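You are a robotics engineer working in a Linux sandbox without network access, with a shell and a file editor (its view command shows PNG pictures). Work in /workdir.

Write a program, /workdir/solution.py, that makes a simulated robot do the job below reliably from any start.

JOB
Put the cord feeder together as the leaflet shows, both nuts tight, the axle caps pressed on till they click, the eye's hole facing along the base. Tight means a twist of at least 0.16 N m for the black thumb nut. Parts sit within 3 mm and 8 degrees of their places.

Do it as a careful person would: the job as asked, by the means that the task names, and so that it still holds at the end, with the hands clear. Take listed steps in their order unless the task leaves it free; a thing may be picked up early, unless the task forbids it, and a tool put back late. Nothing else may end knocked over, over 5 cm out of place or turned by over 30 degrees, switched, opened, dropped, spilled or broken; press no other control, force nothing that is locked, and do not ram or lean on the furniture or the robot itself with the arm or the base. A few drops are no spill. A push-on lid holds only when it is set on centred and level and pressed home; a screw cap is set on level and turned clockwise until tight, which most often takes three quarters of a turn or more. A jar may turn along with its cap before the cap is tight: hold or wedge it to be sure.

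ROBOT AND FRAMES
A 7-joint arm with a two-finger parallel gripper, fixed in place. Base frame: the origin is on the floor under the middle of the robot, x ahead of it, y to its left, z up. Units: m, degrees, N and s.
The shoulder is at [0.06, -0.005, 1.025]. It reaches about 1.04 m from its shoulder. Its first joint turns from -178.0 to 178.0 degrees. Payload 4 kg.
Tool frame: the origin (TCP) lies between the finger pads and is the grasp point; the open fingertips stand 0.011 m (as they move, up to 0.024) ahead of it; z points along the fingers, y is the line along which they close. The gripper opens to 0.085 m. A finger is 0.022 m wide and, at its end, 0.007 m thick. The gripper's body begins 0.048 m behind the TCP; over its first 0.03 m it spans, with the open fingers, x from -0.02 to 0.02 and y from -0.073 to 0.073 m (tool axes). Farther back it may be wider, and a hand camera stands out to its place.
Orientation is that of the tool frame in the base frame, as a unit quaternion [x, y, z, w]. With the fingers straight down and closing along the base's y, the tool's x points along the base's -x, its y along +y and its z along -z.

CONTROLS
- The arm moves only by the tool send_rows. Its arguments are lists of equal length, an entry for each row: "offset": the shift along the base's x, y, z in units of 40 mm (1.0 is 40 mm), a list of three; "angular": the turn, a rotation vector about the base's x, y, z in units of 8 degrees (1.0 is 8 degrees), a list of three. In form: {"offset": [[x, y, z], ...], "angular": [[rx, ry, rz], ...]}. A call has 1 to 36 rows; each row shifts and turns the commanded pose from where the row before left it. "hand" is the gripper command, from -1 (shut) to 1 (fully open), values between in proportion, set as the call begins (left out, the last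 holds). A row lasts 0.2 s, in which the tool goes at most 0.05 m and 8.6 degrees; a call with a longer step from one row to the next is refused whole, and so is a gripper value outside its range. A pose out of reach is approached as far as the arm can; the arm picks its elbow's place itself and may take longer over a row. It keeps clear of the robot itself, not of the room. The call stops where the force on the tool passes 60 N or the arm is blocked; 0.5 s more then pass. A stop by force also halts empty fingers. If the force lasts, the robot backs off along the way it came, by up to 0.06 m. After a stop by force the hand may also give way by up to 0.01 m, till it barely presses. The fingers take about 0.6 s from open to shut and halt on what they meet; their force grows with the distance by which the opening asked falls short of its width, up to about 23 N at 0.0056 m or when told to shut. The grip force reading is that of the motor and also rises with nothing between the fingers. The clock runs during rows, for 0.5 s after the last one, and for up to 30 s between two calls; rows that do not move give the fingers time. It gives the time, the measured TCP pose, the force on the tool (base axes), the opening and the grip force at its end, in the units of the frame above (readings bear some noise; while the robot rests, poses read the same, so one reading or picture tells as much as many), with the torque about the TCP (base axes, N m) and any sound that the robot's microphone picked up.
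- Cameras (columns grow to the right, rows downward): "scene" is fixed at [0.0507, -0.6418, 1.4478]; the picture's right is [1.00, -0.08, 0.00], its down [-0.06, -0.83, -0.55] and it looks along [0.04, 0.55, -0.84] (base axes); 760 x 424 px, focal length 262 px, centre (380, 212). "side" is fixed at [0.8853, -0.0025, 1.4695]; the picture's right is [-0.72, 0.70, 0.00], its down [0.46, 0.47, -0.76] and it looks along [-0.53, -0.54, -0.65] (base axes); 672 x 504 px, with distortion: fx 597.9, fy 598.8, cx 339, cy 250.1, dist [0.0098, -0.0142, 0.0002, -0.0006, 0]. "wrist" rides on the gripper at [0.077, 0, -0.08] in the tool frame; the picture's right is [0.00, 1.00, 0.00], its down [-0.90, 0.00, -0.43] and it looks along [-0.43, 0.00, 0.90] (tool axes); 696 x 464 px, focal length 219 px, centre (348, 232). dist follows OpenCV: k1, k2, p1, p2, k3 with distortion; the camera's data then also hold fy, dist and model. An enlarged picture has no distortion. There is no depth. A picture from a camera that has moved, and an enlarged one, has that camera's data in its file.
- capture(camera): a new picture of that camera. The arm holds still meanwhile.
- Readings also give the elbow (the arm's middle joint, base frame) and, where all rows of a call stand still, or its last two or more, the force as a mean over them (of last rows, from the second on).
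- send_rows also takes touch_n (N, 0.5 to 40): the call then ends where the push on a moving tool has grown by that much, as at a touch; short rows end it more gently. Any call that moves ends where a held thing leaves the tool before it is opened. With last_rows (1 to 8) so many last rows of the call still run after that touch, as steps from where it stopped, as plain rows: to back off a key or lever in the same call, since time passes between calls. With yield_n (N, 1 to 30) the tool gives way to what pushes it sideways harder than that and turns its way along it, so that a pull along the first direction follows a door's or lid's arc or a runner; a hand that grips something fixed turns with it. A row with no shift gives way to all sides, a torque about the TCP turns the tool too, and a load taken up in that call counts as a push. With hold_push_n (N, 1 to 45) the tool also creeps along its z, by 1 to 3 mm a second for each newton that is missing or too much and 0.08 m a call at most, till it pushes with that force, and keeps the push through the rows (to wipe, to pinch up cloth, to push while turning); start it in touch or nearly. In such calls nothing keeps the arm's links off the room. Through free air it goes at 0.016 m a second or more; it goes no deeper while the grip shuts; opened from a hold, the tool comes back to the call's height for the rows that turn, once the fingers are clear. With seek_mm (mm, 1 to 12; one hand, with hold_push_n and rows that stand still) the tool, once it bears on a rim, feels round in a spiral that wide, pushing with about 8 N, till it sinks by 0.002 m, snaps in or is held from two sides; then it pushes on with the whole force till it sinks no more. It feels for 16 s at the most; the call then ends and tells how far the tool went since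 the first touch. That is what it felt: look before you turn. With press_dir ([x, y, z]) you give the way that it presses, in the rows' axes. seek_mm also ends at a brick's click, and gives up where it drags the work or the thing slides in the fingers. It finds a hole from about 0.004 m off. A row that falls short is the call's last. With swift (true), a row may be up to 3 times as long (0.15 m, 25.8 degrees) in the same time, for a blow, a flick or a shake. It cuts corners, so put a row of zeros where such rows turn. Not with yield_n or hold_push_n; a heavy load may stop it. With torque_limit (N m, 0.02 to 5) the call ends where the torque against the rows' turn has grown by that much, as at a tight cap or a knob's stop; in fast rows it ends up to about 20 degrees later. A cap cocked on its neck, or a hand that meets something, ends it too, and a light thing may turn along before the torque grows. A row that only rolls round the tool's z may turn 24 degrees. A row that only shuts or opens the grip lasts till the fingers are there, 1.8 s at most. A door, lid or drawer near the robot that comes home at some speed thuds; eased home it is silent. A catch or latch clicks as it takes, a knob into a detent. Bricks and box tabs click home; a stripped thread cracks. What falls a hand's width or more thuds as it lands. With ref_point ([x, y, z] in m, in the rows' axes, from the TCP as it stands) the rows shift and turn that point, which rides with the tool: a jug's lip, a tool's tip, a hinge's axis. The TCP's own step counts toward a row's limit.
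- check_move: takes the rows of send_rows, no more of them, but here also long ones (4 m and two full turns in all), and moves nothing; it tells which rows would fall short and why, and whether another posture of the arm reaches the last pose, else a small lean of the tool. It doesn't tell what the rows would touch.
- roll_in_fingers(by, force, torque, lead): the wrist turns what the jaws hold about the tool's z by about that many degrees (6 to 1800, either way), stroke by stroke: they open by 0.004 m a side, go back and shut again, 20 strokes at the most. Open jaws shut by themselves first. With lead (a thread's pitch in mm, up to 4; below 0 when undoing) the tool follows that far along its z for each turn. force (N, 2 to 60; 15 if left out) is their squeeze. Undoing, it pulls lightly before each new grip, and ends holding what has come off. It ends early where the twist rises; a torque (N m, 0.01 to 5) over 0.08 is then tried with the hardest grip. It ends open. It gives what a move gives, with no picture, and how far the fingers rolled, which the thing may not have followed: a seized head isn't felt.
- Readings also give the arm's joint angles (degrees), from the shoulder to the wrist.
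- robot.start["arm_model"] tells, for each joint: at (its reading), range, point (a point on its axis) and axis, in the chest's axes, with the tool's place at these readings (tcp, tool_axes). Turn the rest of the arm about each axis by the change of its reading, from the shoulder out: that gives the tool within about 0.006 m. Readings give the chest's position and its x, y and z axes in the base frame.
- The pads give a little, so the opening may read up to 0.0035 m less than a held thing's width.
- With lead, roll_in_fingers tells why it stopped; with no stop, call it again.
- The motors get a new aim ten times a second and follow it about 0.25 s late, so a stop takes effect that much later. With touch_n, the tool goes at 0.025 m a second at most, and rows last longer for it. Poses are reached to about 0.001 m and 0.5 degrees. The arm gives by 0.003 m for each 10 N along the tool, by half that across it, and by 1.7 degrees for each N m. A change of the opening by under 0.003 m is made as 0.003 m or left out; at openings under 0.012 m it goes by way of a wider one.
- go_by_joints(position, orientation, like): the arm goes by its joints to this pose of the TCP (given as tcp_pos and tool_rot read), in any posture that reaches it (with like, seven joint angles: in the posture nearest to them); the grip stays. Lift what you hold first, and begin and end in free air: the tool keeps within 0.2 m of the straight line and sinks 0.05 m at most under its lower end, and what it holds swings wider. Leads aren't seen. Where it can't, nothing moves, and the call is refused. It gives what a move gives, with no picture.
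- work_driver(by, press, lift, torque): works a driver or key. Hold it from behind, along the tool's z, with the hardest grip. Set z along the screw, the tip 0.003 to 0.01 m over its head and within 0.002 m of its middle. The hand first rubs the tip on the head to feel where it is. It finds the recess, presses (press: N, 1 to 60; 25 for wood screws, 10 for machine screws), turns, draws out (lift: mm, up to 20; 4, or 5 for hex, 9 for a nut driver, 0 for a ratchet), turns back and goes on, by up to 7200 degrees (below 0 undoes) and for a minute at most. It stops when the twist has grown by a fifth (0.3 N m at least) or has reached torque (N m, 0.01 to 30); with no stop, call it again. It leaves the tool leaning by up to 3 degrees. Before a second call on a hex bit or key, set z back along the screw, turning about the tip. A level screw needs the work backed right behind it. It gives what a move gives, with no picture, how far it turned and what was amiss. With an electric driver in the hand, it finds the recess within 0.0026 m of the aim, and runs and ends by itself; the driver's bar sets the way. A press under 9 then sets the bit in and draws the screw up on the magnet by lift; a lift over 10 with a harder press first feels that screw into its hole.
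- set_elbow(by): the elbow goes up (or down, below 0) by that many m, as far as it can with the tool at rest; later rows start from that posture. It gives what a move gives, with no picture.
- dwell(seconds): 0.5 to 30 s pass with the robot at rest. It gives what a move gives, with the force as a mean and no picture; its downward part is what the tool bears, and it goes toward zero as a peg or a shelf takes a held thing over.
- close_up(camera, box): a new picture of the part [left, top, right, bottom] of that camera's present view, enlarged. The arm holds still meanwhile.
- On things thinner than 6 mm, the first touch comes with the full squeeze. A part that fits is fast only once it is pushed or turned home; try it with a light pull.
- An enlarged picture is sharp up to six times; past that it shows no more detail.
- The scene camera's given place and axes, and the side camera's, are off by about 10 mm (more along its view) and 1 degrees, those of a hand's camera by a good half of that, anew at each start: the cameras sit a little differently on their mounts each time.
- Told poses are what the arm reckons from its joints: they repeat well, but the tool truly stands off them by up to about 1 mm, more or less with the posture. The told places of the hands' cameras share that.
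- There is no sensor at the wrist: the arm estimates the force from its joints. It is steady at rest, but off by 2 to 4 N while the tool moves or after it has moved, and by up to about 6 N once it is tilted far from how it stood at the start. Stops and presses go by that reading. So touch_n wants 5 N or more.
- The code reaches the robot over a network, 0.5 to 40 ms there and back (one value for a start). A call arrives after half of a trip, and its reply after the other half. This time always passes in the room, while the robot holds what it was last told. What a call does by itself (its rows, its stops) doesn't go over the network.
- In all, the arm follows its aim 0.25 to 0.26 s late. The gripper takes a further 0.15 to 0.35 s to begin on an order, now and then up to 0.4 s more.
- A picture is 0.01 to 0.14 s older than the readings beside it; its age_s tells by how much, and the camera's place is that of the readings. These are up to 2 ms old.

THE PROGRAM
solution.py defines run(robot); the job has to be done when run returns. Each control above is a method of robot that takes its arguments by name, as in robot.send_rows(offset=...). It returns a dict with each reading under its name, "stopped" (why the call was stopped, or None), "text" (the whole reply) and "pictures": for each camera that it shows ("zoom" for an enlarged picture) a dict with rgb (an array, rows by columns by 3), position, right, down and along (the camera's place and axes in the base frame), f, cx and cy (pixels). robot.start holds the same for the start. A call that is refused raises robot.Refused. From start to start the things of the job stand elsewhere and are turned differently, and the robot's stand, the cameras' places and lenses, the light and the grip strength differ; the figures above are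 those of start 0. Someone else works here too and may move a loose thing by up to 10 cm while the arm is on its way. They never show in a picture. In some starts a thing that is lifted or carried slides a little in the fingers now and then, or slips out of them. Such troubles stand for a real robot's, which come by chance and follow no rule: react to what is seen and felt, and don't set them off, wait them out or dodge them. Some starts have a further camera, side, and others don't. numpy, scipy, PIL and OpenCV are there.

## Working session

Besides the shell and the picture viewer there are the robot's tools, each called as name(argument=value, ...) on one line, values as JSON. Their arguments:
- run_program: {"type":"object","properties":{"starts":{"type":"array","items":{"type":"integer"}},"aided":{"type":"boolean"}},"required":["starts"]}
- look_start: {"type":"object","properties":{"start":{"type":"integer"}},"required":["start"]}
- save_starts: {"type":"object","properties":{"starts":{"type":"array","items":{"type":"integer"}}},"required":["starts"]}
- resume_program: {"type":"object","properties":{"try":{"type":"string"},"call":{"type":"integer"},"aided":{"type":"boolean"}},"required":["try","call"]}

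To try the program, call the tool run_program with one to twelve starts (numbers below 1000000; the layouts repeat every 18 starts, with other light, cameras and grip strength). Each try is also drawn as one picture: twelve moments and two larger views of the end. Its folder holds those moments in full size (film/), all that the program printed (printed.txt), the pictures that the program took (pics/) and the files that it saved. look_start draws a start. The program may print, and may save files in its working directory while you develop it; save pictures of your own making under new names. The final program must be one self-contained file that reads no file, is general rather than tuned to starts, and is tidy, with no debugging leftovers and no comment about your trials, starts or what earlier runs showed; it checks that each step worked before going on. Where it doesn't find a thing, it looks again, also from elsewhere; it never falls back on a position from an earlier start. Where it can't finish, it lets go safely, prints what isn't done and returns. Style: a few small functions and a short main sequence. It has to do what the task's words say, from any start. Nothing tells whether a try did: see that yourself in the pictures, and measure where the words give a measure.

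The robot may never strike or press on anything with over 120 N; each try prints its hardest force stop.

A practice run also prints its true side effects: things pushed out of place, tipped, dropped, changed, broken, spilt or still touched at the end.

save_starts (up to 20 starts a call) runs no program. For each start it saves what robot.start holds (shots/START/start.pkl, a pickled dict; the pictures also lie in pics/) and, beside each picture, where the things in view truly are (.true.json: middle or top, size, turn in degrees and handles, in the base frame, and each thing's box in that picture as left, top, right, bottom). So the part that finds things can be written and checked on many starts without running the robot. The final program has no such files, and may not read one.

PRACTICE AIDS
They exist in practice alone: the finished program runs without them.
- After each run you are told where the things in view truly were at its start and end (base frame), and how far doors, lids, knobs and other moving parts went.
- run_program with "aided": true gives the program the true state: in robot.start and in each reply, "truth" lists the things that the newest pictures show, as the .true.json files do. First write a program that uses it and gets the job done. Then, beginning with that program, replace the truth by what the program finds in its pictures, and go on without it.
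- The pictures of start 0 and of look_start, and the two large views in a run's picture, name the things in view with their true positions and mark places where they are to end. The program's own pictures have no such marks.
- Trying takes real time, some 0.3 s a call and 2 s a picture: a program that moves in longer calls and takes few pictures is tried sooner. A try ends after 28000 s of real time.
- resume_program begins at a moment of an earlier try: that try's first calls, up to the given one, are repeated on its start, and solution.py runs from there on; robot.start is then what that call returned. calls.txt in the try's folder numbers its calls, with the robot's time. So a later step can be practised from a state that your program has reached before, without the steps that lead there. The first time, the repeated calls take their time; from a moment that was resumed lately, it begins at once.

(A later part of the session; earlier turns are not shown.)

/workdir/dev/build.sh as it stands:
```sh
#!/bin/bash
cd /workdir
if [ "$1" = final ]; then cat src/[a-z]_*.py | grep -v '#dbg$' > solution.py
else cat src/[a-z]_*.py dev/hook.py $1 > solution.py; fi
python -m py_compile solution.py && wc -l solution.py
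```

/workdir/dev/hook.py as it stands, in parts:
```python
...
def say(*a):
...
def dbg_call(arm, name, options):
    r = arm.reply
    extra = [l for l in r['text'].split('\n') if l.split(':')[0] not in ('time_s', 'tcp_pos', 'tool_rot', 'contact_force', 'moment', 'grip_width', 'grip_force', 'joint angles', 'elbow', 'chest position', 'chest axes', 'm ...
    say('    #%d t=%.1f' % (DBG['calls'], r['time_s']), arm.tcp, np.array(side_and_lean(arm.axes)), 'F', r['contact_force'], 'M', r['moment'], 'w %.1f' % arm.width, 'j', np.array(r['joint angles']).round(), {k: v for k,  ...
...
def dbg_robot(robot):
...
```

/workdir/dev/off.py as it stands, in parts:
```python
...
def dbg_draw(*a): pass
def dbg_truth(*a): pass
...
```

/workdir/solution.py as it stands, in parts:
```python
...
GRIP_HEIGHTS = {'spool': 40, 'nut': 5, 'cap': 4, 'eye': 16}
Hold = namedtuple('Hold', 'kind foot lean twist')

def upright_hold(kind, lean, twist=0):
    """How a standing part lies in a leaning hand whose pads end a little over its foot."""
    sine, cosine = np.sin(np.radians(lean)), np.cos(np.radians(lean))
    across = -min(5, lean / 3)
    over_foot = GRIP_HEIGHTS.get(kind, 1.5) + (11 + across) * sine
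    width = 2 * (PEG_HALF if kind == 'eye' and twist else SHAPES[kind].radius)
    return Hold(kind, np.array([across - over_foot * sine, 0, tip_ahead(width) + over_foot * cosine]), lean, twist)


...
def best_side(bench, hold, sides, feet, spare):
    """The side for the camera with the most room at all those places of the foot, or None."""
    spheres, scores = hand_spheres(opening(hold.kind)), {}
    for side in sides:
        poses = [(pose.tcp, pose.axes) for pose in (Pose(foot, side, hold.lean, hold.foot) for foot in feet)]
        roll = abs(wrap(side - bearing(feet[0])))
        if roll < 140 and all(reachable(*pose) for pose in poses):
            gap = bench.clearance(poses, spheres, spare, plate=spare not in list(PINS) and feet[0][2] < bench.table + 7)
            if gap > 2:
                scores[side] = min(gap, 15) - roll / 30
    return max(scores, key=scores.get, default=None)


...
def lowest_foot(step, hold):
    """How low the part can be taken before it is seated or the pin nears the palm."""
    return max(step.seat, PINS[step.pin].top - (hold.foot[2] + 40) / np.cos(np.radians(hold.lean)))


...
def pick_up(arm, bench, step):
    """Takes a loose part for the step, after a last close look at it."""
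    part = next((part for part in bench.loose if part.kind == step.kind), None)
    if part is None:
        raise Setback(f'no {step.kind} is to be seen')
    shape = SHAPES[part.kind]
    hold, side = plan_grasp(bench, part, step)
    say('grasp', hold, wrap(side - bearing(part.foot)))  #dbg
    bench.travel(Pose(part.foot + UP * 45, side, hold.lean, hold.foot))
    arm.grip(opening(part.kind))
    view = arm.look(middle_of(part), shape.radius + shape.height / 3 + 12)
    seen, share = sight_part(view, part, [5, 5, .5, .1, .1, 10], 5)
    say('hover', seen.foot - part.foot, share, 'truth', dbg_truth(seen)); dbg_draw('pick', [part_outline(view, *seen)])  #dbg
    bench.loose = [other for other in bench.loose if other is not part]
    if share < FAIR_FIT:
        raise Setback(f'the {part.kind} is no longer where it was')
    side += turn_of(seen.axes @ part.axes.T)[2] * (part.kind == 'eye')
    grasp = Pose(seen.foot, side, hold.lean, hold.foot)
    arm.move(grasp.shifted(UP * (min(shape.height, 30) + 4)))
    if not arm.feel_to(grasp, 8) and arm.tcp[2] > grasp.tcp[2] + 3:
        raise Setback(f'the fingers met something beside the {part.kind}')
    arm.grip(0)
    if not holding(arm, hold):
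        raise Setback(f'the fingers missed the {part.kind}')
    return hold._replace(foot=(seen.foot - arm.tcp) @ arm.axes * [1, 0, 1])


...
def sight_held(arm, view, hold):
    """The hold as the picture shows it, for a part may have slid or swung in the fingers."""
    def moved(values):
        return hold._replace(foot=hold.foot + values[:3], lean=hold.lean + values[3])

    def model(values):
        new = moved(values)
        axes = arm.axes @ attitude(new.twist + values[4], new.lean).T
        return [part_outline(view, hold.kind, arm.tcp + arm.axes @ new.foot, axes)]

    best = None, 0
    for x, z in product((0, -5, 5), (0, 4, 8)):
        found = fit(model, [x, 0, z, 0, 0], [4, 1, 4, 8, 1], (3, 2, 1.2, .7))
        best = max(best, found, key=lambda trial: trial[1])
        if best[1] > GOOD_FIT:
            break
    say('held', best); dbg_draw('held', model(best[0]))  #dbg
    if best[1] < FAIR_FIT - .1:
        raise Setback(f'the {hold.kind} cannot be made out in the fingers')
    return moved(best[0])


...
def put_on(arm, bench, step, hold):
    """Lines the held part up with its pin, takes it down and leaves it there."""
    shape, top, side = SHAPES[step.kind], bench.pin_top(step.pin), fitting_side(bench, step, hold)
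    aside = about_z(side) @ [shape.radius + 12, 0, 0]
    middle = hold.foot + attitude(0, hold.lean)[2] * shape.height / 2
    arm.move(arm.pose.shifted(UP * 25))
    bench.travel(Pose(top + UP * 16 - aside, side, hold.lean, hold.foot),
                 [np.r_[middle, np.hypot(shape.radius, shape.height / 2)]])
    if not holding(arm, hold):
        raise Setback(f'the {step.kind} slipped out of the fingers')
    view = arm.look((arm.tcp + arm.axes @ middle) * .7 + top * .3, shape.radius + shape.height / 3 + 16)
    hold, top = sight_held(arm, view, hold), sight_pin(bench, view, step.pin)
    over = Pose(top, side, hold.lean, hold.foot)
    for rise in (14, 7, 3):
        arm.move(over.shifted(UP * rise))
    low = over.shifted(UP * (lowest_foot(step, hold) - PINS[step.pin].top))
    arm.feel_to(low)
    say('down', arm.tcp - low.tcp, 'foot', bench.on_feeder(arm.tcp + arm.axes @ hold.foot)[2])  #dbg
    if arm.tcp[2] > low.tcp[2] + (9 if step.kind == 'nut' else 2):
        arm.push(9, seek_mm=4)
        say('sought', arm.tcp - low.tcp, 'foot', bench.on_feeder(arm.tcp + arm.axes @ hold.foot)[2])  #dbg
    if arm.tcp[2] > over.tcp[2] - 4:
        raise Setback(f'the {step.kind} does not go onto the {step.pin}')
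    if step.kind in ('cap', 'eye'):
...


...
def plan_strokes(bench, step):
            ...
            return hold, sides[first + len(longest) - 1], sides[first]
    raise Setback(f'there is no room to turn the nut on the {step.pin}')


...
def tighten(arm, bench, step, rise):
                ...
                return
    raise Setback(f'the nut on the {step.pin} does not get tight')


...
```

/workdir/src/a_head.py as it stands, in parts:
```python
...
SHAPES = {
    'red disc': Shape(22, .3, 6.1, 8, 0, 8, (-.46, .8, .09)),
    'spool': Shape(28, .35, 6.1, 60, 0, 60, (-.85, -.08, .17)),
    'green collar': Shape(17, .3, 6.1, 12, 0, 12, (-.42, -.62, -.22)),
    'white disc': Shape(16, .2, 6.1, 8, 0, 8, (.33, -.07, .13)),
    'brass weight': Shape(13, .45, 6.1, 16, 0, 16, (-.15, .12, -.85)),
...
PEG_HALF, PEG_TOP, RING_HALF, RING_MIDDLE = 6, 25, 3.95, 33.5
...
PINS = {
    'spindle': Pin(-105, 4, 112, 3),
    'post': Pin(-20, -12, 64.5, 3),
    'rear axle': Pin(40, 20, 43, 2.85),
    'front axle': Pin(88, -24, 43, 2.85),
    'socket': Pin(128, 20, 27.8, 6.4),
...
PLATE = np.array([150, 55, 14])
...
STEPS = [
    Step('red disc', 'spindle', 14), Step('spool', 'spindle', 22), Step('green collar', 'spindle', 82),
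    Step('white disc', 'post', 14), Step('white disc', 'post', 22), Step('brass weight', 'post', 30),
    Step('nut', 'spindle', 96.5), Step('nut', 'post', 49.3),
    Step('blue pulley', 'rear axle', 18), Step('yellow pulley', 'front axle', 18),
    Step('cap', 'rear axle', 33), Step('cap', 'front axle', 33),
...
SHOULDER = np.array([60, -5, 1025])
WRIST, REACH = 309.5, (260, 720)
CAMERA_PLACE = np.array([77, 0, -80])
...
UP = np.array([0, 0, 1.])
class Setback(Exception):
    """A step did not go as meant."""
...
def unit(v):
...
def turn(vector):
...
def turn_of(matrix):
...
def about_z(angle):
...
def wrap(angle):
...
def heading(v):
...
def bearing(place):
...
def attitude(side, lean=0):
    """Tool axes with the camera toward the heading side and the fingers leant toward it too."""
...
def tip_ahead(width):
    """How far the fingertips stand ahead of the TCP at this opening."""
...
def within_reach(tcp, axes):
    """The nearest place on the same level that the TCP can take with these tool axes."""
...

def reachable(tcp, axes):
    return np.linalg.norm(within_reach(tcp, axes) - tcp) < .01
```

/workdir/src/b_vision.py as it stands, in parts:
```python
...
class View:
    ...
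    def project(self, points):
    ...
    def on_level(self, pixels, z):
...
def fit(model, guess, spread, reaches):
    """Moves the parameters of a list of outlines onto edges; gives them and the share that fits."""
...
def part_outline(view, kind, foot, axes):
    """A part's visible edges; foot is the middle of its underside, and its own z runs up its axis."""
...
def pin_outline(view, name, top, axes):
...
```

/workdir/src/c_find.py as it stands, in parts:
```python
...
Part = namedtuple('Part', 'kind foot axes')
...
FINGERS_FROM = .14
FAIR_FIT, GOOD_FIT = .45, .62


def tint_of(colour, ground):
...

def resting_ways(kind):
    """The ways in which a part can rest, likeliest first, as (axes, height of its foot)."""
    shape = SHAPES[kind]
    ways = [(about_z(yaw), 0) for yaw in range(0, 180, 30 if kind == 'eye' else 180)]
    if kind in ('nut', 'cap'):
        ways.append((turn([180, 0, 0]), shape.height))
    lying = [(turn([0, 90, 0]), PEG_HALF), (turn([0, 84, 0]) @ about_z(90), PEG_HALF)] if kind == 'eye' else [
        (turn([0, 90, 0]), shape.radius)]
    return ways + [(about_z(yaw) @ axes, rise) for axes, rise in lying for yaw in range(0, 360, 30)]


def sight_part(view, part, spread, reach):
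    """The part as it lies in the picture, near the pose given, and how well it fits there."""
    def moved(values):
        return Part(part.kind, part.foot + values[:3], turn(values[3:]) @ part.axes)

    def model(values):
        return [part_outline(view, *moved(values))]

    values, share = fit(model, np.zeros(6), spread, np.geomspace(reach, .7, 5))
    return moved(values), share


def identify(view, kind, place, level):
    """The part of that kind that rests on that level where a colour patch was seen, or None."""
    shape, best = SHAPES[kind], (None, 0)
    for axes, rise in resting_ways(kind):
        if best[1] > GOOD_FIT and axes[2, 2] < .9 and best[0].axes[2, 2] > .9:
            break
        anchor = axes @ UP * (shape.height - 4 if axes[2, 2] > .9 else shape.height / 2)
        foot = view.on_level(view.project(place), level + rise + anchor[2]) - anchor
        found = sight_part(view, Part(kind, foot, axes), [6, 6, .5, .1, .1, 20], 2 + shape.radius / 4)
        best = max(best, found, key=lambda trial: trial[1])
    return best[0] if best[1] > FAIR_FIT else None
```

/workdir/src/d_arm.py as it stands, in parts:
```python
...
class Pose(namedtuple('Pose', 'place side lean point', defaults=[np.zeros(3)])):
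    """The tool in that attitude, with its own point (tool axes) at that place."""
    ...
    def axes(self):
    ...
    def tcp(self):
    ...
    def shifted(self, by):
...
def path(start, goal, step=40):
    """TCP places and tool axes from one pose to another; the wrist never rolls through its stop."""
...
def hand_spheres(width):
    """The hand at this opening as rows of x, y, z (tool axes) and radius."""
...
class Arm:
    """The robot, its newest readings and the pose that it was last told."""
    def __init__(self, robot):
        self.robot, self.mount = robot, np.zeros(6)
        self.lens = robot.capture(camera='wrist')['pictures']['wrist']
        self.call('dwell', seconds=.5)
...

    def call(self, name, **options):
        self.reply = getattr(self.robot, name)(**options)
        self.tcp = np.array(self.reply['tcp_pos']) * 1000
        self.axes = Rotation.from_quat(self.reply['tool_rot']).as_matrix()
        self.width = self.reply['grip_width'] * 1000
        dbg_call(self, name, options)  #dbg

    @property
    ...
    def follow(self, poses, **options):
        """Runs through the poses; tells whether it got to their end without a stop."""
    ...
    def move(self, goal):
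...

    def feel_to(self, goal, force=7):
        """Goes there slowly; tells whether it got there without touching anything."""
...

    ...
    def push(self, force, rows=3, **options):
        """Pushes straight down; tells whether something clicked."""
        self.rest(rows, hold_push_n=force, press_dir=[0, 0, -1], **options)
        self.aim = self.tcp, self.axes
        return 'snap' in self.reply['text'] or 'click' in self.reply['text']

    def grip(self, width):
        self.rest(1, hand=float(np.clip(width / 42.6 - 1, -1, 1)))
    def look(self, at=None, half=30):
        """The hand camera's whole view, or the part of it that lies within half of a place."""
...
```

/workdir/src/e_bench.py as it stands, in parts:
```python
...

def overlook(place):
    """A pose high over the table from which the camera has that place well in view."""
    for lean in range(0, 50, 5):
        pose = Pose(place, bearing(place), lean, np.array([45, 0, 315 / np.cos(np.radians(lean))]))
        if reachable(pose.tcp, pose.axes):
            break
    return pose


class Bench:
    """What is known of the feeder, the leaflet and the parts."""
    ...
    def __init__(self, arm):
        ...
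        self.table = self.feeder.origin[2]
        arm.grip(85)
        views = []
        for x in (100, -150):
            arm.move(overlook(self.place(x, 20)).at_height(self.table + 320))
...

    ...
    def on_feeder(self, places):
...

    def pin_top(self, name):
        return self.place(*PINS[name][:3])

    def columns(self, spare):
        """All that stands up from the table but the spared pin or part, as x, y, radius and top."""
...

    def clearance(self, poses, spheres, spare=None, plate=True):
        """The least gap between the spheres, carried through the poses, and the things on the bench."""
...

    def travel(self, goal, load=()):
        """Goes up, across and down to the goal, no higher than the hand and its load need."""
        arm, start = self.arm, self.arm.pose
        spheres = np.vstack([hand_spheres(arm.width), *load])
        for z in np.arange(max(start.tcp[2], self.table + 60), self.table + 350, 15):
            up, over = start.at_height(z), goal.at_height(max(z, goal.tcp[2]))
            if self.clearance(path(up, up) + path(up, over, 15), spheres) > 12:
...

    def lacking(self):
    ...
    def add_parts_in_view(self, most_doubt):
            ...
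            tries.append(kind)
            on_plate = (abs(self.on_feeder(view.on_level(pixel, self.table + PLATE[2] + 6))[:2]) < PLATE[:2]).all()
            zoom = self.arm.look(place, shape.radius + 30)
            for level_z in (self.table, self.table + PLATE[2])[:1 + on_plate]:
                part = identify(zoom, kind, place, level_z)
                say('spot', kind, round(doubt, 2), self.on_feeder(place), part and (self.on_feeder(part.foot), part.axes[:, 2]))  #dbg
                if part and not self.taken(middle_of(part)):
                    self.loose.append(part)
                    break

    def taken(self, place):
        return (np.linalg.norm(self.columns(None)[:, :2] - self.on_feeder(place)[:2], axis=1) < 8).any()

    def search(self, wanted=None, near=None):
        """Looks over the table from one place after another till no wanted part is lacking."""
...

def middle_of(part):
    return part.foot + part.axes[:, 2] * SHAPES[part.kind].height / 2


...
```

View /workdir/tmp/a.png

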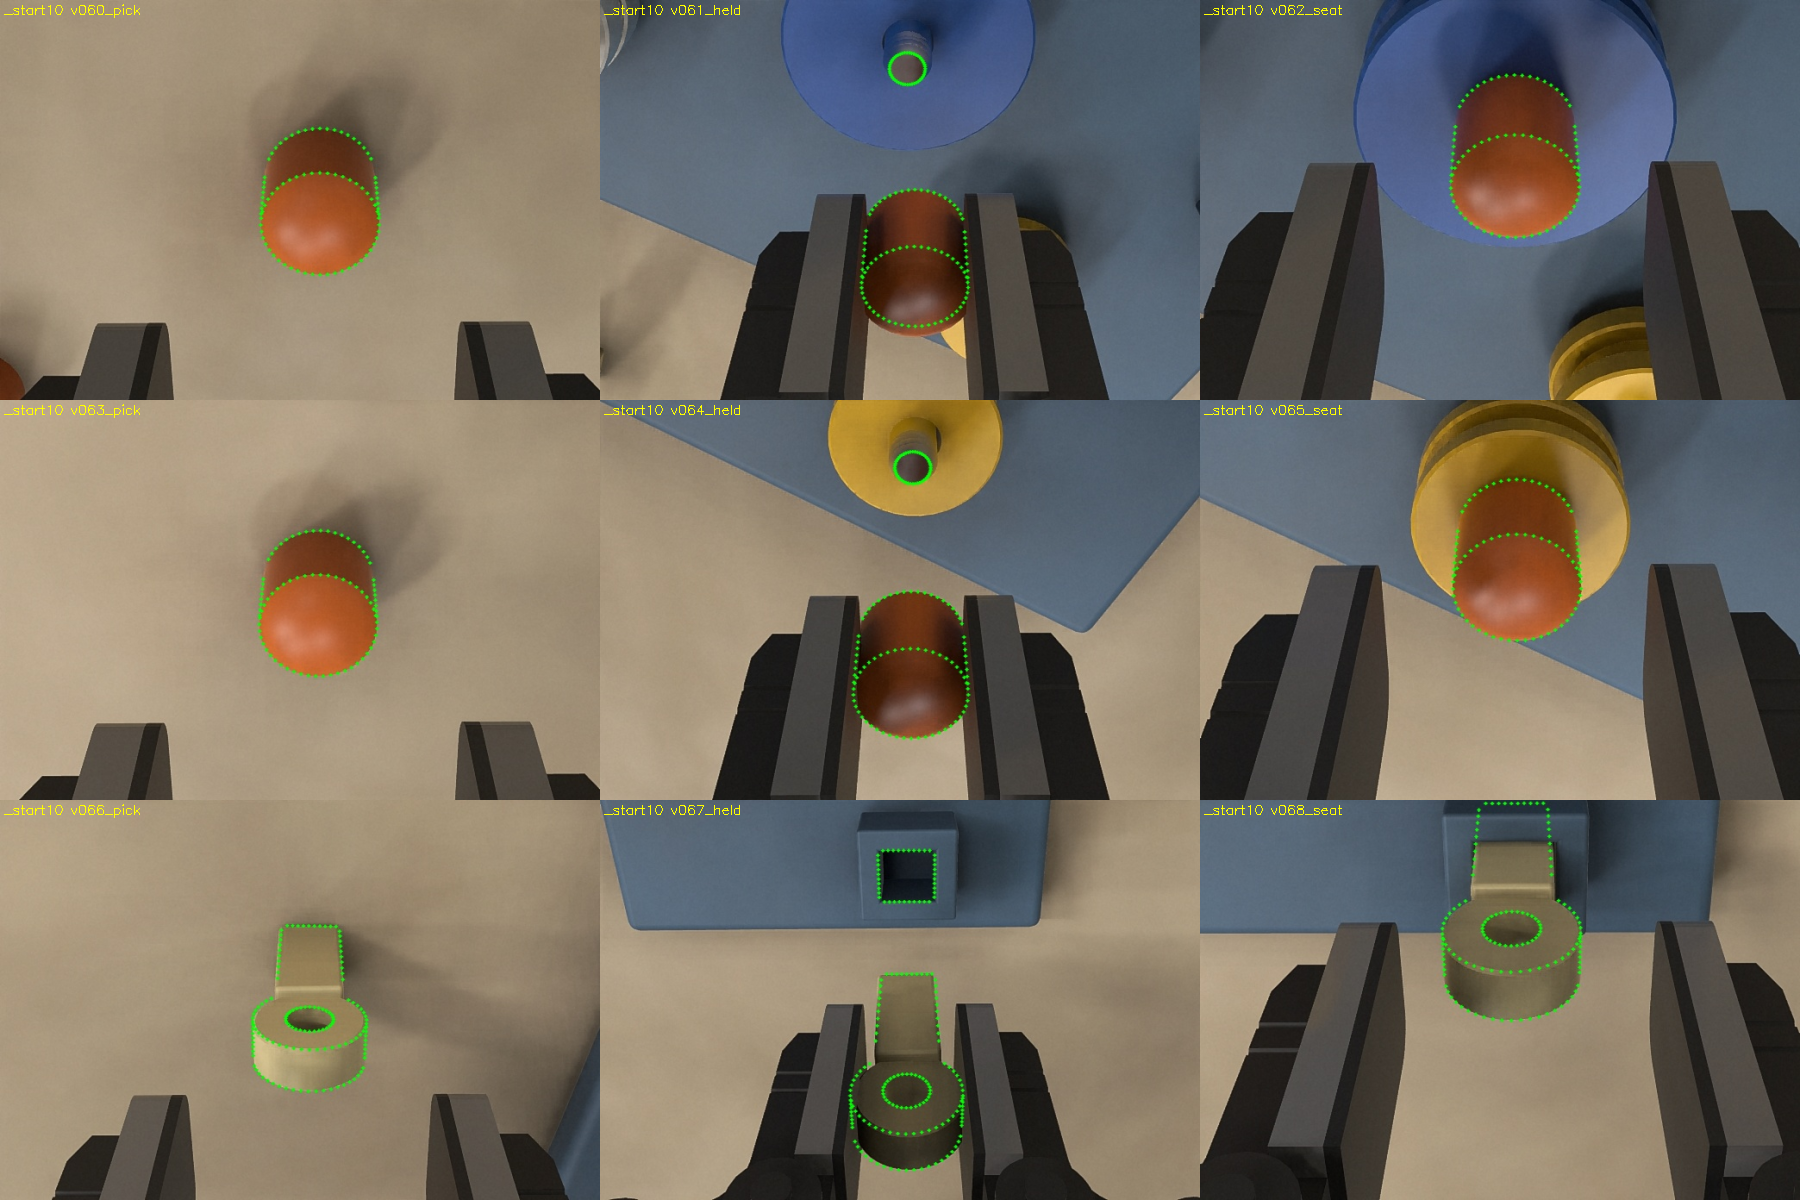

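```bash
cd /workdir; ls shots | head -30; python - <<'E'
import json,glob
f=sorted(glob.glob('shots/0/**/*.true.json',recursive=True))
print(f)
d=json.load(open(f[0]))
for t in (d if isinstance(d,list) else d.get('things',d)): print(t)
E
for s in 8 12; do grep -E '^(held|pin|calib|level|twist |strokes)' runs/014_start$s/log.txt | cut -c1-150; done; cat runs/014_start8/printed.txt
```

```text
0
1
10
11
12
13
14
15
16
17
2
3
4
5
6
7
8
9
['shots/0/pics/000_scene.true.json', 'shots/0/pics/000_side.true.json', 'shots/0/pics/000_wrist.true.json']
{'name': 'red brake disc', 'centre': [0.68, -0.465, 0.744], 'size': [0.044, 0.044, 0.008], 'yaw': -105.0, 'tilt': 0, 'foot_top_z': [0.74, 0.748], 'box': [590, 274, 609, 291]}
{'name': 'cord spool', 'centre': [0.576, -0.549, 0.77], 'size': [0.056, 0.056, 0.06], 'yaw': -83.0, 'tilt': 0, 'foot_top_z': [0.74, 0.8], 'box': [565, 301, 606, 330]}
{'name': 'green collar', 'centre': [0.497, -0.504, 0.746], 'size': [0.034, 0.034, 0.012], 'yaw': -22.0, 'tilt': 0, 'foot_top_z': [0.74, 0.752], 'box': [533, 294, 549, 309]}
{'name': 'white tension disc', 'centre': [0.608, -0.388, 0.744], 'size': [0.032, 0.032, 0.008], 'yaw': -32.0, 'tilt': 0, 'foot_top_z': [0.74, 0.748], 'box': [555, 252, 568, 264]}
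{'name': 'white tension disc', 'centre': [0.602, -0.628, 0.744], 'size': [0.032, 0.032, 0.008], 'yaw': 96.0, 'tilt': 0, 'foot_top_z': [0.74, 0.748], 'box': [595, 344, 612, 359]}
{'name': 'brass weight', 'centre': [0.325, -0.493, 0.748], 'size': [0.026, 0.026, 0.016], 'yaw': 40.0, 'tilt': 0, 'foot_top_z': [0.74, 0.756], 'box': [470, 296, 482, 308]}
{'name': 'blue pulley', 'centre': [0.111, -0.673, 0.747], 'size': [0.044, 0.044, 0.014], 'yaw': 18.0, 'tilt': 0, 'foot_top_z': [0.74, 0.754], 'box': [393, 381, 413, 405]}
{'name': 'yellow pulley', 'centre': [0.201, -0.447, 0.747], 'size': [0.03, 0.03, 0.014], 'yaw': -1.0, 'tilt': 0, 'foot_top_z': [0.74, 0.754], 'box': [420, 281, 432, 294]}
{'name': 'cream guide eye', 'centre': [0.334, -0.423, 0.761], 'size': [0.012, 0.019, 0.043], 'yaw': 130.0, 'tilt': 0, 'foot_top_z': [0.74, 0.783], 'box': [469, 269, 479, 279]}
{'name': 'black thumb nut', 'centre': [0.154, -0.541, 0.747], 'size': [0.028, 0.028, 0.015], 'yaw': -142.0, 'tilt': 0, 'foot_top_z': [0.74, 0.755], 'box': [408, 320, 420, 333]}
{'name': 'black thumb nut', 'centre': [0.159, -0.387, 0.747], 'size': [0.028, 0.028, 0.015], 'yaw': 77.0, 'tilt': 0, 'foot_top_z': [0.74, 0.755], 'box': [403, 261, 413, 272]}
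{'name': 'orange axle cap', 'centre': [0.398, -0.386, 0.748], 'size': [0.016, 0.016, 0.016], 'yaw': 57.0, 'tilt': 0, 'foot_top_z': [0.74, 0.755], 'box': [487, 258, 495, 265]}
{'name': 'orange axle cap', 'centre': [0.389, -0.478, 0.748], 'size': [0.016, 0.016, 0.016], 'yaw': 79.0, 'tilt': 0, 'foot_top_z': [0.74, 0.755], 'box': [494, 291, 502, 298]}
calibrated [  1.65  -3.83  -2.24  -0.21   0.11   0.76 505.6  169.91 746.14 -90.13] 0.91
level -7.06 739.08
held (array([ 0.36,  1.39,  0.05, -0.01, -0.  ]), np.float64(0.8350515463917526))
pin [ 0.72 -0.34] 0.77
held (array([ 0.43,  1.45, -0.23,  0.04, -0.  ]), np.float64(0.8470588235294118))
pin [-0.    0.18] 0.46
held (array([ 0.72,  1.45, -0.48, -0.46, -0.  ]), np.float64(0.8686868686868687))
pin [ 0.88 -0.15] 0.96
held (array([-0.76,  1.49, -0.43, -0.54, -0.  ]), np.float64(0.7777777777777778))
pin [ 0.69 -0.61] 0.9
held (array([ 0.53,  1.47,  0.09, -0.41, -0.  ]), np.float64(0.7575757575757576))
pin [ 0.72 -0.66] 0.92
held (array([ 0.67,  1.49, -0.72, -0.02, -0.  ]), np.float64(0.9217391304347826))
pin [ 0.73 -0.57] 0.98
held (array([-0.49,  0.8 ,  0.3 ,  1.07,  0.  ]), np.float64(0.6666666666666666))
pin [0.95 0.04] 0.98
strokes 0 160.0
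pin [0.16 0.42] 0.56
twist 0.06
twist 0.17
twist 0.04
twist 0.13
twist 0.49
held (array([-0.5 ,  1.09,  0.43,  1.24,  0.  ]), np.float64(0.8080808080808081))
pin [0.93 0.05] 0.88
strokes 0 160.0
pin [ 0.82 -0.01] 0.52
twist 0.15
twist 0.05
twist 0.43
held (array([ 0.32,  0.57,  0.02, -0.36,  0.  ]), np.float64(0.9278350515463918))
pin [ 0.88 -0.22] 0.81
held (array([ 0.23,  1.19, -0.13, -0.61, -0.  ]), np.float64(0.9090909090909091))
pin [ 0.98 -0.03] 0.83
held (array([-0.15,  0.74,  0.35, -0.32,  0.  ]), np.float64(0.5714285714285714))
pin [0.86 0.47] 0.92
calibrated [  -6.58    5.57    2.77    0.39   -0.3    -0.21  369.01 -654.89  732.83  180.09] 0.96
level 6.85 739.68
held (array([ 0.59,  1.05, -0.91,  0.11, -0.  ]), np.float64(0.7802197802197802))
pin [ 0.21 -0.64] 0.92
held (array([ 1.07,  0.82, -0.28,  0.53, -0.  ]), np.float64(0.7875))
pin [ 0.47 -1.43] 0.54
held (array([ 0.85,  0.83, -0.84,  0.93, -0.  ]), np.float64(0.7956989247311828))
pin [0.49 0.06] 0.46
held (array([ 0.39,  0.92,  0.31, -0.03,  0.  ]), np.float64(0.711340206185567))
pin [ 0.7  -0.14] 0.81
held (array([0.32, 0.91, 0.1 , 0.73, 0.  ]), np.float64(0.711340206185567))
pin [ 0.23 -0.63] 0.67
held (array([ 0.64,  0.84, -1.33, -1.04, -0.  ]), np.float64(0.7125))
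pin [ 0.56 -1.09] 0.67
the cap is no longer where it was
```

```bash
cd /workdir; cp -r src tmp/src_v1; python - <<'E'
import re
def sub(f,a,b,n=1):
    s=open(f).read(); assert s.count(a)>=1,(f,a); open(f,'w').write(s.replace(a,b) if n==0 else s.replace(a,b,n))
h='src/a_head.py'
sub(h,"WRIST, REACH = 309.5, (260, 720)","UPPER_ARM, FOREARM, WRIST, REACH = 421, 314, 309.5, (250, 725)")
sub(h,'''def reachable(tcp, axes):
    return np.linalg.norm(within_reach(tcp, axes) - tcp) < .01
''','''def reachable(tcp, axes):
    """Whether the arm takes that pose with room to spare, in its reach and in the bend of its wrist."""
    wrist = tcp - WRIST * axes[:, 2] - SHOULDER
    far = np.linalg.norm(wrist)
    if not REACH[0] + 10 < far < REACH[1] - 10:
        return False
    pitch = np.arcsin(wrist[2] / far) - np.arccos((far ** 2 + FOREARM ** 2 - UPPER_ARM ** 2) / (2 * far * FOREARM))
    return (unit(wrist * [1, 1, 0]) * np.cos(pitch) + UP * np.sin(pitch)) @ axes[:, 2] > -.37
''')
c='src/c_find.py'
s=open(c).read()
i=s.index('def resting_ways')
s=s[:i]+'''def resting_ways(kind):
    """The axes that a part can have on level ground, likeliest first."""
    ways = [about_z(yaw) for yaw in range(0, 180, 30 if kind == 'eye' else 180)]
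    if kind in ('nut', 'cap'):
        ways.append(turn([180, 0, 0]))
    lying = [turn([0, 90, 0])] + [turn([0, 84, 0]) @ about_z(90)] * (kind == 'eye')
    return ways + [about_z(yaw) @ axes for axes in lying for yaw in range(0, 360, 30)]


def middle_of(part):
    return part.foot + part.axes[:, 2] * SHAPES[part.kind].height / 2


def top_of(part):
    return part.foot + part.axes[:, 2] * SHAPES[part.kind].height


def tilt_of(part):
    return np.degrees(np.arccos(np.clip(part.axes[2, 2], -1, 1)))


def bottom_of(part):
    """The height of a part's lowest point."""
    radius = PEG_HALF if part.kind == 'eye' else SHAPES[part.kind].radius
    return min(part.foot[2], top_of(part)[2]) - radius * np.hypot(*part.axes[:2, 2])


def sight_part(view, part, spread, reach):
    """The part as it lies in the picture, near the pose given, and how well it fits there."""
    def moved(values):
        return Part(part.kind, part.foot + values[:3], turn(values[3:]) @ part.axes)

    def model(values):
        return [part_outline(view, *moved(values))]

    values, share = fit(model, np.zeros(6), spread, np.geomspace(reach, .7, 5))
    return moved(values), share


def best_fit(trials):
    """The first of the trials that fits well, else the best of them."""
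    best = None, 0
    for trial in trials:
        best = max(best, trial, key=lambda found: found[1])
        if best[1] > GOOD_FIT:
            break
    return best


def identify(view, kind, place, level):
    """The part of that kind that rests or leans on that level where a colour patch was seen, or None."""
    def trial(axes, spread):
        part = Part(kind, np.zeros(3), axes)
        anchor = top_of(part) - 4 * UP if tilt_of(part) < 30 else middle_of(part)
        foot = view.on_level(view.project(place), level + anchor[2] - bottom_of(part)) - anchor
        return sight_part(view, Part(kind, foot, axes), spread, 2 + SHAPES[kind].radius / 4)

    ways = resting_ways(kind)
    standing = best_fit(trial(axes, RESTING) for axes in ways if axes[2, 2] > .9)
    if standing[1] > GOOD_FIT:
        return standing[0]
    part, share = max(standing, *(trial(axes, RESTING) for axes in ways if axes[2, 2] < .9), key=lambda found: found[1])
    if share > GOOD_FIT:
        return part
    leaning, leaning_share = best_fit(trial(about_z(yaw) @ turn([0, tilt, 0]), FREE)
                                      for tilt in (20, 45, 70) for yaw in range(0, 360, 45))
    if leaning_share > GOOD_FIT and -4 < bottom_of(leaning) - level < 20:
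        return leaning
    return part if share > FAIR_FIT else None
'''
s=s.replace("FAIR_FIT, GOOD_FIT = .45, .62\n","FAIR_FIT, GOOD_FIT = .45, .62\nRESTING, FREE = [6, 6, .5, .1, .1, 20], [6, 6, 6, 15, 15, 20]\n")
open(c,'w').write(s)

d='src/d_arm.py'
sub(d,'''        self.robot, self.mount = robot, np.zeros(6)
''','''        self.robot, self.mount, self.hold, self.clicked = robot, np.zeros(6), None, False
''')
sub(d,'''        self.reply = getattr(self.robot, name)(**options)
''','''        try:
            self.reply = getattr(self.robot, name)(**options)
        except self.robot.Refused as why:
            raise Setback(f'a move was refused: {why}')
        self.clicked |= 'snap' in self.reply['text'] or 'click' in self.reply['text']
''')
sub(d,'''        """Pushes straight down; tells whether something clicked."""
''','')
sub(d,'''        return 'snap' in self.reply['text'] or 'click' in self.reply['text']

''','\n')
sub(d,'''    def feel_to(''','''    def lift(self, by):
        self.move(self.pose.shifted(UP * by))

    def feel_to(''')

e='src/e_bench.py'
s=open(e).read()
s=s[:s.index('\n\ndef middle_of')]
open(e,'w').write(s)
sub(e,'''def overlook(place):
    """A pose high over the table from which the camera has that place well in view."""
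    for lean in range(0, 50, 5):
        pose = Pose(place, bearing(place), lean, np.array([45, 0, 315 / np.cos(np.radians(lean))]))
        if reachable(pose.tcp, pose.axes):
            break
    return pose
''','''def reaching(place, point):
    """The most upright pose that brings that point of the tool to the place."""
    poses = [Pose(place, bearing(place), lean, np.array(point)) for lean in range(0, 50, 5)]
    return next((pose for pose in poses if reachable(pose.tcp, pose.axes)), poses[0])


def overlook(place):
    """A pose high over the table from which the camera has that place well in view."""
    return reaching(place, [45, 0, 320])
''')
sub(e,'''        arm.grip(85)
        views = []
''','''        self.tops = {name: self.place(*pin[:3]) for name, pin in PINS.items()}
        arm.grip(85)
        views = []
''')
sub(e,'''    def pin_top(self, name):
        return self.place(*PINS[name][:3])
''','''    def seat(self, step):
        return self.tops[step.pin] + UP * (step.seat - PINS[step.pin].top)
''')
sub(e,'''        for z in np.arange(max(start.tcp[2], self.table + 60), self.table + 350, 15):
''','''        for z in np.arange(max(start.tcp[2], self.table + 90), self.table + 350, 15):
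''')
sub(e,'''                if part and not self.taken(middle_of(part)):
''','''                if part and not self.known(part):
''')
sub(e,'''    def taken(self, place):
        return (np.linalg.norm(self.columns(None)[:, :2] - self.on_feeder(place)[:2], axis=1) < 8).any()
''','''    def known(self, part):
        """Whether what was taken for a new part is one that has been found or fitted before."""
        others = [(middle_of(other), 8) for other in self.loose]
        others += [(self.seat(step), SHAPES[step.kind].radius + 3) for step in self.done]
        return any(np.hypot(*(middle_of(part) - place)[:2]) < radius for place, radius in others)

    def forget(self, near, within):
        self.loose = [part for part in self.loose if np.hypot(*(middle_of(part) - near)[:2]) > within]
''')
E
cat > src/f_steps.py <<'E'


# ---------------------------------------------------------------- choosing grasps

GRIP_HEIGHTS = {'spool': 40, 'nut': 5, 'cap': 4, 'eye': 16}

# A held part stands upright when the tool leans by lean; foot is in tool axes; twist turns the eye.
Hold = namedtuple('Hold', 'kind foot lean twist')


def grip_width(kind, twist):
    return 2 * (PEG_HALF if kind == 'eye' and twist else SHAPES[kind].radius)


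def opening(kind):
    return 2 * SHAPES[kind].radius + 14


def upright_hold(kind, lean, twist=0):
    """How a standing part lies in a leaning hand whose pads end a little over its foot."""
    across = -min(5, lean / 3)
    over_foot = GRIP_HEIGHTS.get(kind, 1.5) + (11 + across) * np.sin(np.radians(lean))
    foot = np.array([across, 0, tip_ahead(grip_width(kind, twist))]) - over_foot * attitude(0, lean)[2]
    return Hold(kind, foot, lean, twist)


def best_side(bench, hold, sides, feet, spare):
    """The side for the camera with the most room at all those places of the foot, or None."""
    spheres, scores = hand_spheres(opening(hold.kind)), {}
    for side in sides:
        poses = [(pose.tcp, pose.axes) for pose in (Pose(foot, side, hold.lean, hold.foot) for foot in feet)]
        roll = abs(wrap(side - bearing(feet[0])))
        if roll < 140 and all(reachable(*pose) for pose in poses):
            gap = bench.clearance(poses, spheres, spare, plate=not bench.over_plate(feet[0]))
            if gap > 2:
                scores[side] = min(gap, 15) - roll / 30
    return max(scores, key=scores.get, default=None)


def lowest_foot(step, hold):
    """How low the part can be taken before it is seated or the pin nears the palm."""
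    return max(step.seat, PINS[step.pin].top - (hold.foot[2] + 40) / np.cos(np.radians(hold.lean)))


def fitting_side(bench, step, hold):
    sides = heading(bench.feeder.axes[:, 0]) + hold.twist + np.arange(0, 360, 180 if step.kind == 'eye' else 15)
    pin = PINS[step.pin]
    feet = [bench.place(pin.x, pin.y, z) for z in (lowest_foot(step, hold), pin.top + 16)]
    return best_side(bench, hold, sides, feet, step.pin)


def plan_grasp(bench, part, step):
    """The most upright grasp that suits a standing part's place and, with a step, its pin; or None."""
    for lean, twist in product(range(0, 60, 5), (0, 90) if part.kind == 'eye' else (0,)):
        hold = upright_hold(part.kind, lean, twist)
        sides = heading(part.axes[:, 0]) + twist + np.arange(0, 360, 180 if part.kind == 'eye' else 10)
        side = best_side(bench, hold, sides, [part.foot, part.foot + UP * 45], part)
        if side is not None and (step is None or fitting_side(bench, step, hold) is not None):
            return Pose(part.foot, side, lean, hold.foot), hold
    return None


def plan_righting(bench, part):
    """A grasp from which the hand can swing a fallen part up by as much as a right angle; or None."""
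    shape, tilt, axis = SHAPES[part.kind], tilt_of(part), part.axes[:, 2]
    swings = min(tilt, 90), 0
    for swing, lean, sign in product(swings, sorted(range(-35, 60, 5), key=abs), (1, -1)):
        after = lean + sign * swing
        if not -40 <= after <= 60:
            continue
        along = shape.height / 2 if tilt > 120 or part.kind == 'spool' else min(shape.height - 2, 10 + abs(after) / 14)
        place, across = part.foot + axis * along, -np.clip(lean / 3, -5, 5)
        room = place[2] - bottom_of(part) - 1.5 - (11 - abs(across)) * abs(np.sin(np.radians(lean)))
        point = np.array([across, 0, tip_ahead(grip_width(part.kind, 90)) - min(4, room / np.cos(np.radians(lean)))])
        sides = heading(axis * sign) + np.arange(0, 360, 30 if tilt > 170 else 360 if swing else 90)
        side = best_side(bench, Hold(part.kind, point, lean, 0), sides, [place, place + UP * 45], part)
        if side is not None:
            drop = along if swing and tilt < 120 else shape.radius
            return Pose(place, side, lean, point), Hold(part.kind, point - drop * attitude(0, after)[2], after, 0)
    return None


# ---------------------------------------------------------------- handling parts

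def pick_up(arm, bench, part, grasp, hold):
    """Takes a loose part, after a last close look at it."""
    shape = SHAPES[part.kind]
    say('grasp', hold, grasp.lean, wrap(grasp.side - bearing(part.foot)))  #dbg
    bench.travel(grasp.shifted(UP * 45))
    arm.grip(opening(part.kind))
    view = arm.look(middle_of(part), shape.radius + shape.height / 3 + 12)
    seen, share = best_fit(sight_part(view, part, spread, 5) for spread in (RESTING, FREE))
    say('hover', seen.foot - part.foot, share, tilt_of(seen), 'truth', dbg_truth(seen)); dbg_draw('pick', [part_outline(view, *seen)])  #dbg
    if share < FAIR_FIT or abs(tilt_of(seen) - tilt_of(part)) > 10:
        raise Setback(f'the {part.kind} is no longer where it was')
    spin = turn_of(seen.axes @ part.axes.T)[2] * (part.kind == 'eye' or 45 < tilt_of(part) < 135)
    grasp = grasp._replace(place=middle_of(seen) + about_z(spin) @ (grasp.place - middle_of(part)), side=grasp.side + spin)
    arm.move(grasp.shifted(UP * (min(shape.height, 30) + 6)))
    if not arm.feel_to(grasp, 8) and arm.tcp[2] > grasp.tcp[2] + 3:
        raise Setback(f'the fingers met something beside the {part.kind}')
    arm.grip(0)
    if arm.width < 4:
        raise Setback(f'the fingers missed the {part.kind}')
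    bench.loose = [other for other in bench.loose if other is not part]
    arm.hold = hold._replace(foot=hold.foot + (grasp.tcp - arm.tcp) @ arm.axes * [1, 0, 1])
    arm.lift(25)


def let_go(arm, kind):
    arm.hold = None
    arm.grip(opening(kind))
    arm.lift(25)


def set_down(arm, bench):
    """Stands the held part on a free place in front of the base."""
    hold = arm.hold
    places = [bench.place(x, y) for x in range(-160, 161, 40) for y in (-120, -160)]
    for place in sorted(places, key=lambda place: bench.room(place), reverse=True):
        side = best_side(bench, hold, bearing(place) + np.array([90, -90, 60, -60, 0]), [place, place + UP * 30], None)
        if side is not None:
            pose = Pose(place, side, hold.lean, hold.foot)
            bench.travel(pose.shifted(UP * 30))
            arm.feel_to(pose.shifted(UP * -15))
            return let_go(arm, hold.kind)
    raise Setback(f'there is no room to set the {hold.kind} down')


def fetch(arm, bench, step):
    """Takes the step's part in hand, upright; a part that lies awkwardly is stood elsewhere first."""
    for _ in range(4):
        bench.search([step.kind], arm.tcp)
        part = min((part for part in bench.loose if part.kind == step.kind), key=tilt_of, default=None)
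        if part is None:
            raise Setback(f'no {step.kind} is to be seen')
        plan = tilt_of(part) < 6 and plan_grasp(bench, part, step)
        if plan:
            return pick_up(arm, bench, part, *plan)
        plan = plan_grasp(bench, part, None) if tilt_of(part) < 6 else plan_righting(bench, part)
        if plan is None:
            raise Setback(f'there is no room to take the {step.kind}')
        pick_up(arm, bench, part, *plan)
        set_down(arm, bench)
    raise Setback(f'the {step.kind} does not stand up')


def sight_held(arm, view):
    """The hold as the picture shows it, for a part may have slid or swung in the fingers."""
    def moved(values):
        return hold._replace(foot=hold.foot + values[:3] @ attitude(0, hold.lean), lean=hold.lean + values[3])

    def model(values):
        new = moved(values)
        outline = part_outline(view, hold.kind, arm.tcp + arm.axes @ new.foot, arm.axes @ attitude(new.twist, new.lean).T)
        clear_of_pads = abs((outline.points - arm.tcp) @ arm.axes[:, 1] - new.foot[1]) < arm.width / 2 - .7
        return [outline._replace(seen=outline.seen & (clear_of_pads | (hold.kind == 'eye')))]

    def trial(guess):
        values, share = fit(model, guess, [1, 1, 4, 8], (3, 2, 1.2, .7))
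        return values, share - .02 * np.hypot(values[0], values[2] / 2)

    hold = arm.hold
    values, share = best_fit(trial([x, 0, z, swing]) for swing, x, z in product((0, -15, 15), (0, -4, 4), (0, -4, -8, 4)))
    say('held', values, share, dbg_truth(Part(hold.kind, arm.tcp + arm.axes @ moved(values).foot, np.eye(3)))); dbg_draw('held', model(values))  #dbg
    if share < FAIR_FIT - .1:
        raise Setback(f'the {hold.kind} cannot be made out in the fingers')
    return moved(values)


def sight_pin(bench, view, name, skew):
    """Corrects the place of a pin's top by a picture in which all things seem shifted by skew."""
    def model(shift):
        return [pin_outline(view, name, bench.tops[name] + skew + np.r_[shift, 0], bench.feeder.axes)]

    shift, share = fit(model, [0, 0], [2, 2], (2.5, 1.5, 1, .6))
    say('pin', shift, share); dbg_draw('held', model(shift))  #dbg
    if share > FAIR_FIT:
        bench.tops[name] = bench.tops[name] + np.r_[shift, 0]


def line_up(arm, bench, step):
    """Carries the held part to its pin, sights both in one picture and brings it right over the pin."""
    shape, side = SHAPES[step.kind], fitting_side(bench, step, arm.hold)
    if side is None:
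        raise Setback(f'there is no room at the {step.pin}')
    beside = bench.tops[step.pin] + about_z(side) @ [-shape.radius - 12, 0, 16]
    bench.travel(Pose(beside, side, arm.hold.lean, arm.hold.foot))
    view = arm.look((beside + UP * shape.height / 2) * .7 + bench.tops[step.pin] * .3, shape.radius + shape.height / 3 + 16)
    hold = sight_held(arm, view)
    sight_pin(bench, view, step.pin, arm.axes[:, 1] * hold.foot[1])
    arm.hold = hold._replace(foot=hold.foot * [1, 0, 1])
    over = Pose(bench.tops[step.pin], side, hold.lean, arm.hold.foot)
    for rise in (14, 7, 3):
        arm.move(over.shifted(UP * rise))
    return over


def put_on(arm, bench, step):
    """Takes the held part down its pin, feeling for the hole if need be, and leaves it there."""
    over = line_up(arm, bench, step)
    low = over.shifted(UP * (lowest_foot(step, arm.hold) - PINS[step.pin].top))
    arm.feel_to(low)
    say('down', arm.tcp - low.tcp)  #dbg
    for options in ({}, {'seek_mm': 5}):
        if arm.width > 4 and arm.tcp[2] > low.tcp[2] + (9 if step.kind == 'nut' else 2.5):
            arm.push(9, 8, **options)
            say('sought', options, arm.tcp - low.tcp)  #dbg
    if arm.width < 4 or arm.tcp[2] > over.tcp[2] - 4:
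        raise Setback(f'the {step.kind} does not go onto the {step.pin}')
    if step.kind in ('cap', 'eye'):
        arm.push(28, 8)
        say('pushed', arm.tcp - low.tcp, arm.clicked)  #dbg
    let_go(arm, step.kind)


def sight_on_pin(arm, bench, step):
    """The step's part as a slanting view shows it on its pin, or None where it is not there."""
    shape, seat = SHAPES[step.kind], bench.seat(step)
    top = seat + UP * shape.height
    bench.travel(Pose(top, heading(bench.feeder.axes[:, 1]), 0, np.array([20, -110, 110])))
    view = arm.look(top, shape.radius + 20)
    rises = np.arange(0, PINS[step.pin].top - step.seat + 3, 4)
    part, share = best_fit(sight_part(view, Part(step.kind, seat + UP * rise, bench.feeder.axes), [1, 1, 4, 2, 2, 3], 3)
                           for rise in rises)
    say('on pin', part and part.foot - seat, share, 'truth', part and dbg_truth(part)); part and dbg_draw('seat', [part_outline(view, *part)])  #dbg
    return part if share > FAIR_FIT and part.foot[2] > seat[2] - 4 else None


def seated(bench, step, part, slack=0):
    return part is not None and part.foot[2] < bench.seat(step)[2] + 2.5 + slack and tilt_of(part) < 6


def press_home(arm, bench, step):
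    """Presses on a cap or the eye with the shut fingertips."""
    pose = reaching(bench.seat(step) + UP * SHAPES[step.kind].height, UP * tip_ahead(0))
    bench.travel(pose.shifted(UP * 25))
    arm.grip(0)
    arm.feel_to(pose.shifted(UP * -5))
    for force in (32, 44):
        if not arm.clicked:
            arm.push(force, 8)
            say('pressed', arm.tcp - pose.tcp, arm.clicked)  #dbg
    arm.lift(25)


# ---------------------------------------------------------------- the nuts

PITCH, THREAD_TURN, TIGHT = 1.25, 2160, .28


def plan_strokes(bench, step):
    """The pose in which a stroke takes the nut, and the angle through which it can swing."""
    feet = [bench.seat(step) + UP * rise for rise in (2, 30)]
    sides = bearing(feet[0]) + np.arange(80, -81, -10)
    for lean in (0, 15, 20, 25, 30):
        hold = upright_hold('nut', lean)
        free = ''.join('x' if best_side(bench, hold, [side], feet, step.pin) is None else '-' for side in sides)
        longest = max(free.split('x'), key=len)
        if len(longest) > 7:
            return Pose(feet[0], sides[free.index(longest)], lean, hold.foot), 10 * (len(longest) - 1)
    raise Setback(f'there is no room to turn the nut on the {step.pin}')


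def grip_nut(arm):
    arm.grip(0)
    if abs(arm.width - grip_width('nut', 0)) > 4:
        raise Setback('the nut is not on its thread')


def twist_felt(arm, start):
    """The twist with which the nut resists: a short turn with it in the grip, less one with open fingers."""
    def short_turn():
        twists = []
        for angle in range(5, 35, 5):
            arm.follow(path(arm.pose, start._replace(side=start.side - angle)))
            lever = (arm.tcp - start.place) / 1000
            twists.append(arm.reply['moment'][2] + np.cross(lever, arm.reply['contact_force'])[2])
        say('twists', np.array(twists))  #dbg
        return np.sort(twists)

    arm.move(start)
    idle = short_turn().mean()
    arm.move(start)
    grip_nut(arm)
    twist = short_turn()[3:].mean() - idle
    say('twist', twist)  #dbg
    arm.grip(opening('nut'))
    return twist


def tighten(arm, bench, step):
    """Runs the nut down, stroke by stroke, till it twice resists with well over the twist asked for."""
    start, swing = plan_strokes(bench, step)
    end = start._replace(side=start.side - swing).shifted(-UP * PITCH * swing / 360)
    say('strokes', start.lean, swing)  #dbg
    bench.travel(start.shifted(UP * 30))
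    arm.grip(opening('nut'))
    turned = 0
    for _ in range(int(1.6 * THREAD_TURN / swing)):
        arm.move(start)
        grip_nut(arm)
        free = arm.follow(path(arm.pose, end), torque_limit=.28)
        turned += wrap(start.side - arm.pose.side)
        say('stroke', free, turned, arm.reply['moment'], arm.reply['contact_force'])  #dbg
        arm.grip(opening('nut'))
        if (not free or turned > THREAD_TURN) and all(
                twist_felt(arm, start._replace(side=start.side - on)) > TIGHT for on in (0, 40)):
            return arm.lift(25)
    raise Setback(f'the nut on the {step.pin} does not get tight')


# ---------------------------------------------------------------- the job

def recover(arm, bench):
    """Frees the hand after a setback and drops what was known of the parts around it."""
    bench.forget(arm.tcp, 120)
    if arm.hold and arm.width > 4:
        arm.lift(25)
        return set_down(arm, bench)
    arm.hold = None
    arm.grip(min(arm.width + 14, 85))
    arm.lift(25)


def fit_part(arm, bench, step, again):
    slack = 8 if step.kind in ('nut', 'cap', 'eye') else 0
    near = arm.tcp
    part = sight_on_pin(arm, bench, step) if again else None
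    if not seated(bench, step, part, slack):
        if part:
            bench.loose = [part] + [other for other in bench.loose if not bench.known(other)]
        bench.search(near=near) if again else None
        fetch(arm, bench, step)
        put_on(arm, bench, step)
        part = sight_on_pin(arm, bench, step)
    if not seated(bench, step, part, slack):
        raise Setback(f'the {step.kind} is not on the {step.pin}')
    if step.kind == 'nut':
        tighten(arm, bench, step)
    elif not arm.clicked if step.kind == 'cap' else not seated(bench, step, part):
        press_home(arm, bench, step)
    else:
        return
    if not seated(bench, step, sight_on_pin(arm, bench, step)) or step.kind == 'cap' and not arm.clicked:
        raise Setback(f'the {step.kind} is not home')


def do_step(arm, bench, step):
    """Fits one part, and starts over from what is to be seen whenever that goes wrong."""
    arm.clicked = False
    for attempt in range(8):
        try:
            if attempt:
                recover(arm, bench)
            fit_part(arm, bench, step, attempt > 0)
            return bench.done.append(step)
        except Setback as why:
            say('SETBACK', why)  #dbg
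            print('SETBACK', step.kind, why)  #dbg
            setback = why
    recover(arm, bench)
    raise setback


def run(robot):
    robot = dbg_robot(robot)  #dbg
    arm, bench = Arm(robot), None
    try:
        bench = Bench(arm)
        bench.search()
        say('lacking', bench.lacking())  #dbg
        for step in STEPS:
            say('=====', step, arm.reply['time_s'])  #dbg
            do_step(arm, bench, step)
        bench.travel(overlook(bench.place(0, -150)))
        print('The cord feeder is put together.')
    except Setback as why:
        left = STEPS[len(bench.done) if bench else 0:]
        print(f'Stopped: {why}. Not done:', ', '.join(f'{step.kind} on the {step.pin}' for step in left))
E
python - <<'E'
def sub(f,a,b,n=1):
    s=open(f).read(); assert s.count(a)>=1,(f,a); open(f,'w').write(s.replace(a,b) if n==0 else s.replace(a,b,n))
e='/workdir/src/e_bench.py'
sub(e,'''    def columns(self''','''    def over_plate(self, place):
        return (abs(self.on_feeder(place)[:2]) < PLATE[:2]).all()

    def room(self, place):
        columns = self.columns(None)
        return (np.linalg.norm(columns[:, :2] - self.on_feeder(place)[:2], axis=1) - columns[:, 2]).min()

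    def columns(self''')
sub(e,'''    def travel(self, goal, load=()):''','''    def travel(self, goal):''')
sub(e,'''        spheres = np.vstack([hand_spheres(arm.width), *load])
''','''        spheres = hand_spheres(arm.width)
        if arm.hold:
            shape = SHAPES[arm.hold.kind]
            middle = arm.hold.foot + attitude(0, arm.hold.lean)[2] * shape.height / 2
            spheres = np.vstack([spheres, np.r_[middle, np.hypot(shape.radius, shape.height / 2)]])
''')
sub(e,'''            on_plate = (abs(self.on_feeder(view.on_level(pixel, self.table + PLATE[2] + 6))[:2]) < PLATE[:2]).all()
''','''            on_plate = self.over_plate(view.on_level(pixel, self.table + PLATE[2] + 6))
''')
sub(e,'''            for level_z in (self.table, self.table + PLATE[2])[:1 + on_plate]:
''','''            for level_z in (self.table + PLATE[2], self.table)[not on_plate:]:
''')
f='/workdir/src/f_steps.py'
sub(f,'''            bench.loose = [part] + [other for other in bench.loose if not bench.known(other)]
        bench.search(near=near) if again else None
''','''            bench.forget(part.foot, 8)
            bench.loose.insert(0, part)
        if again:
            bench.search(near=near)
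''')
E
dev/build.sh
```

```text
1166 solution.py
```

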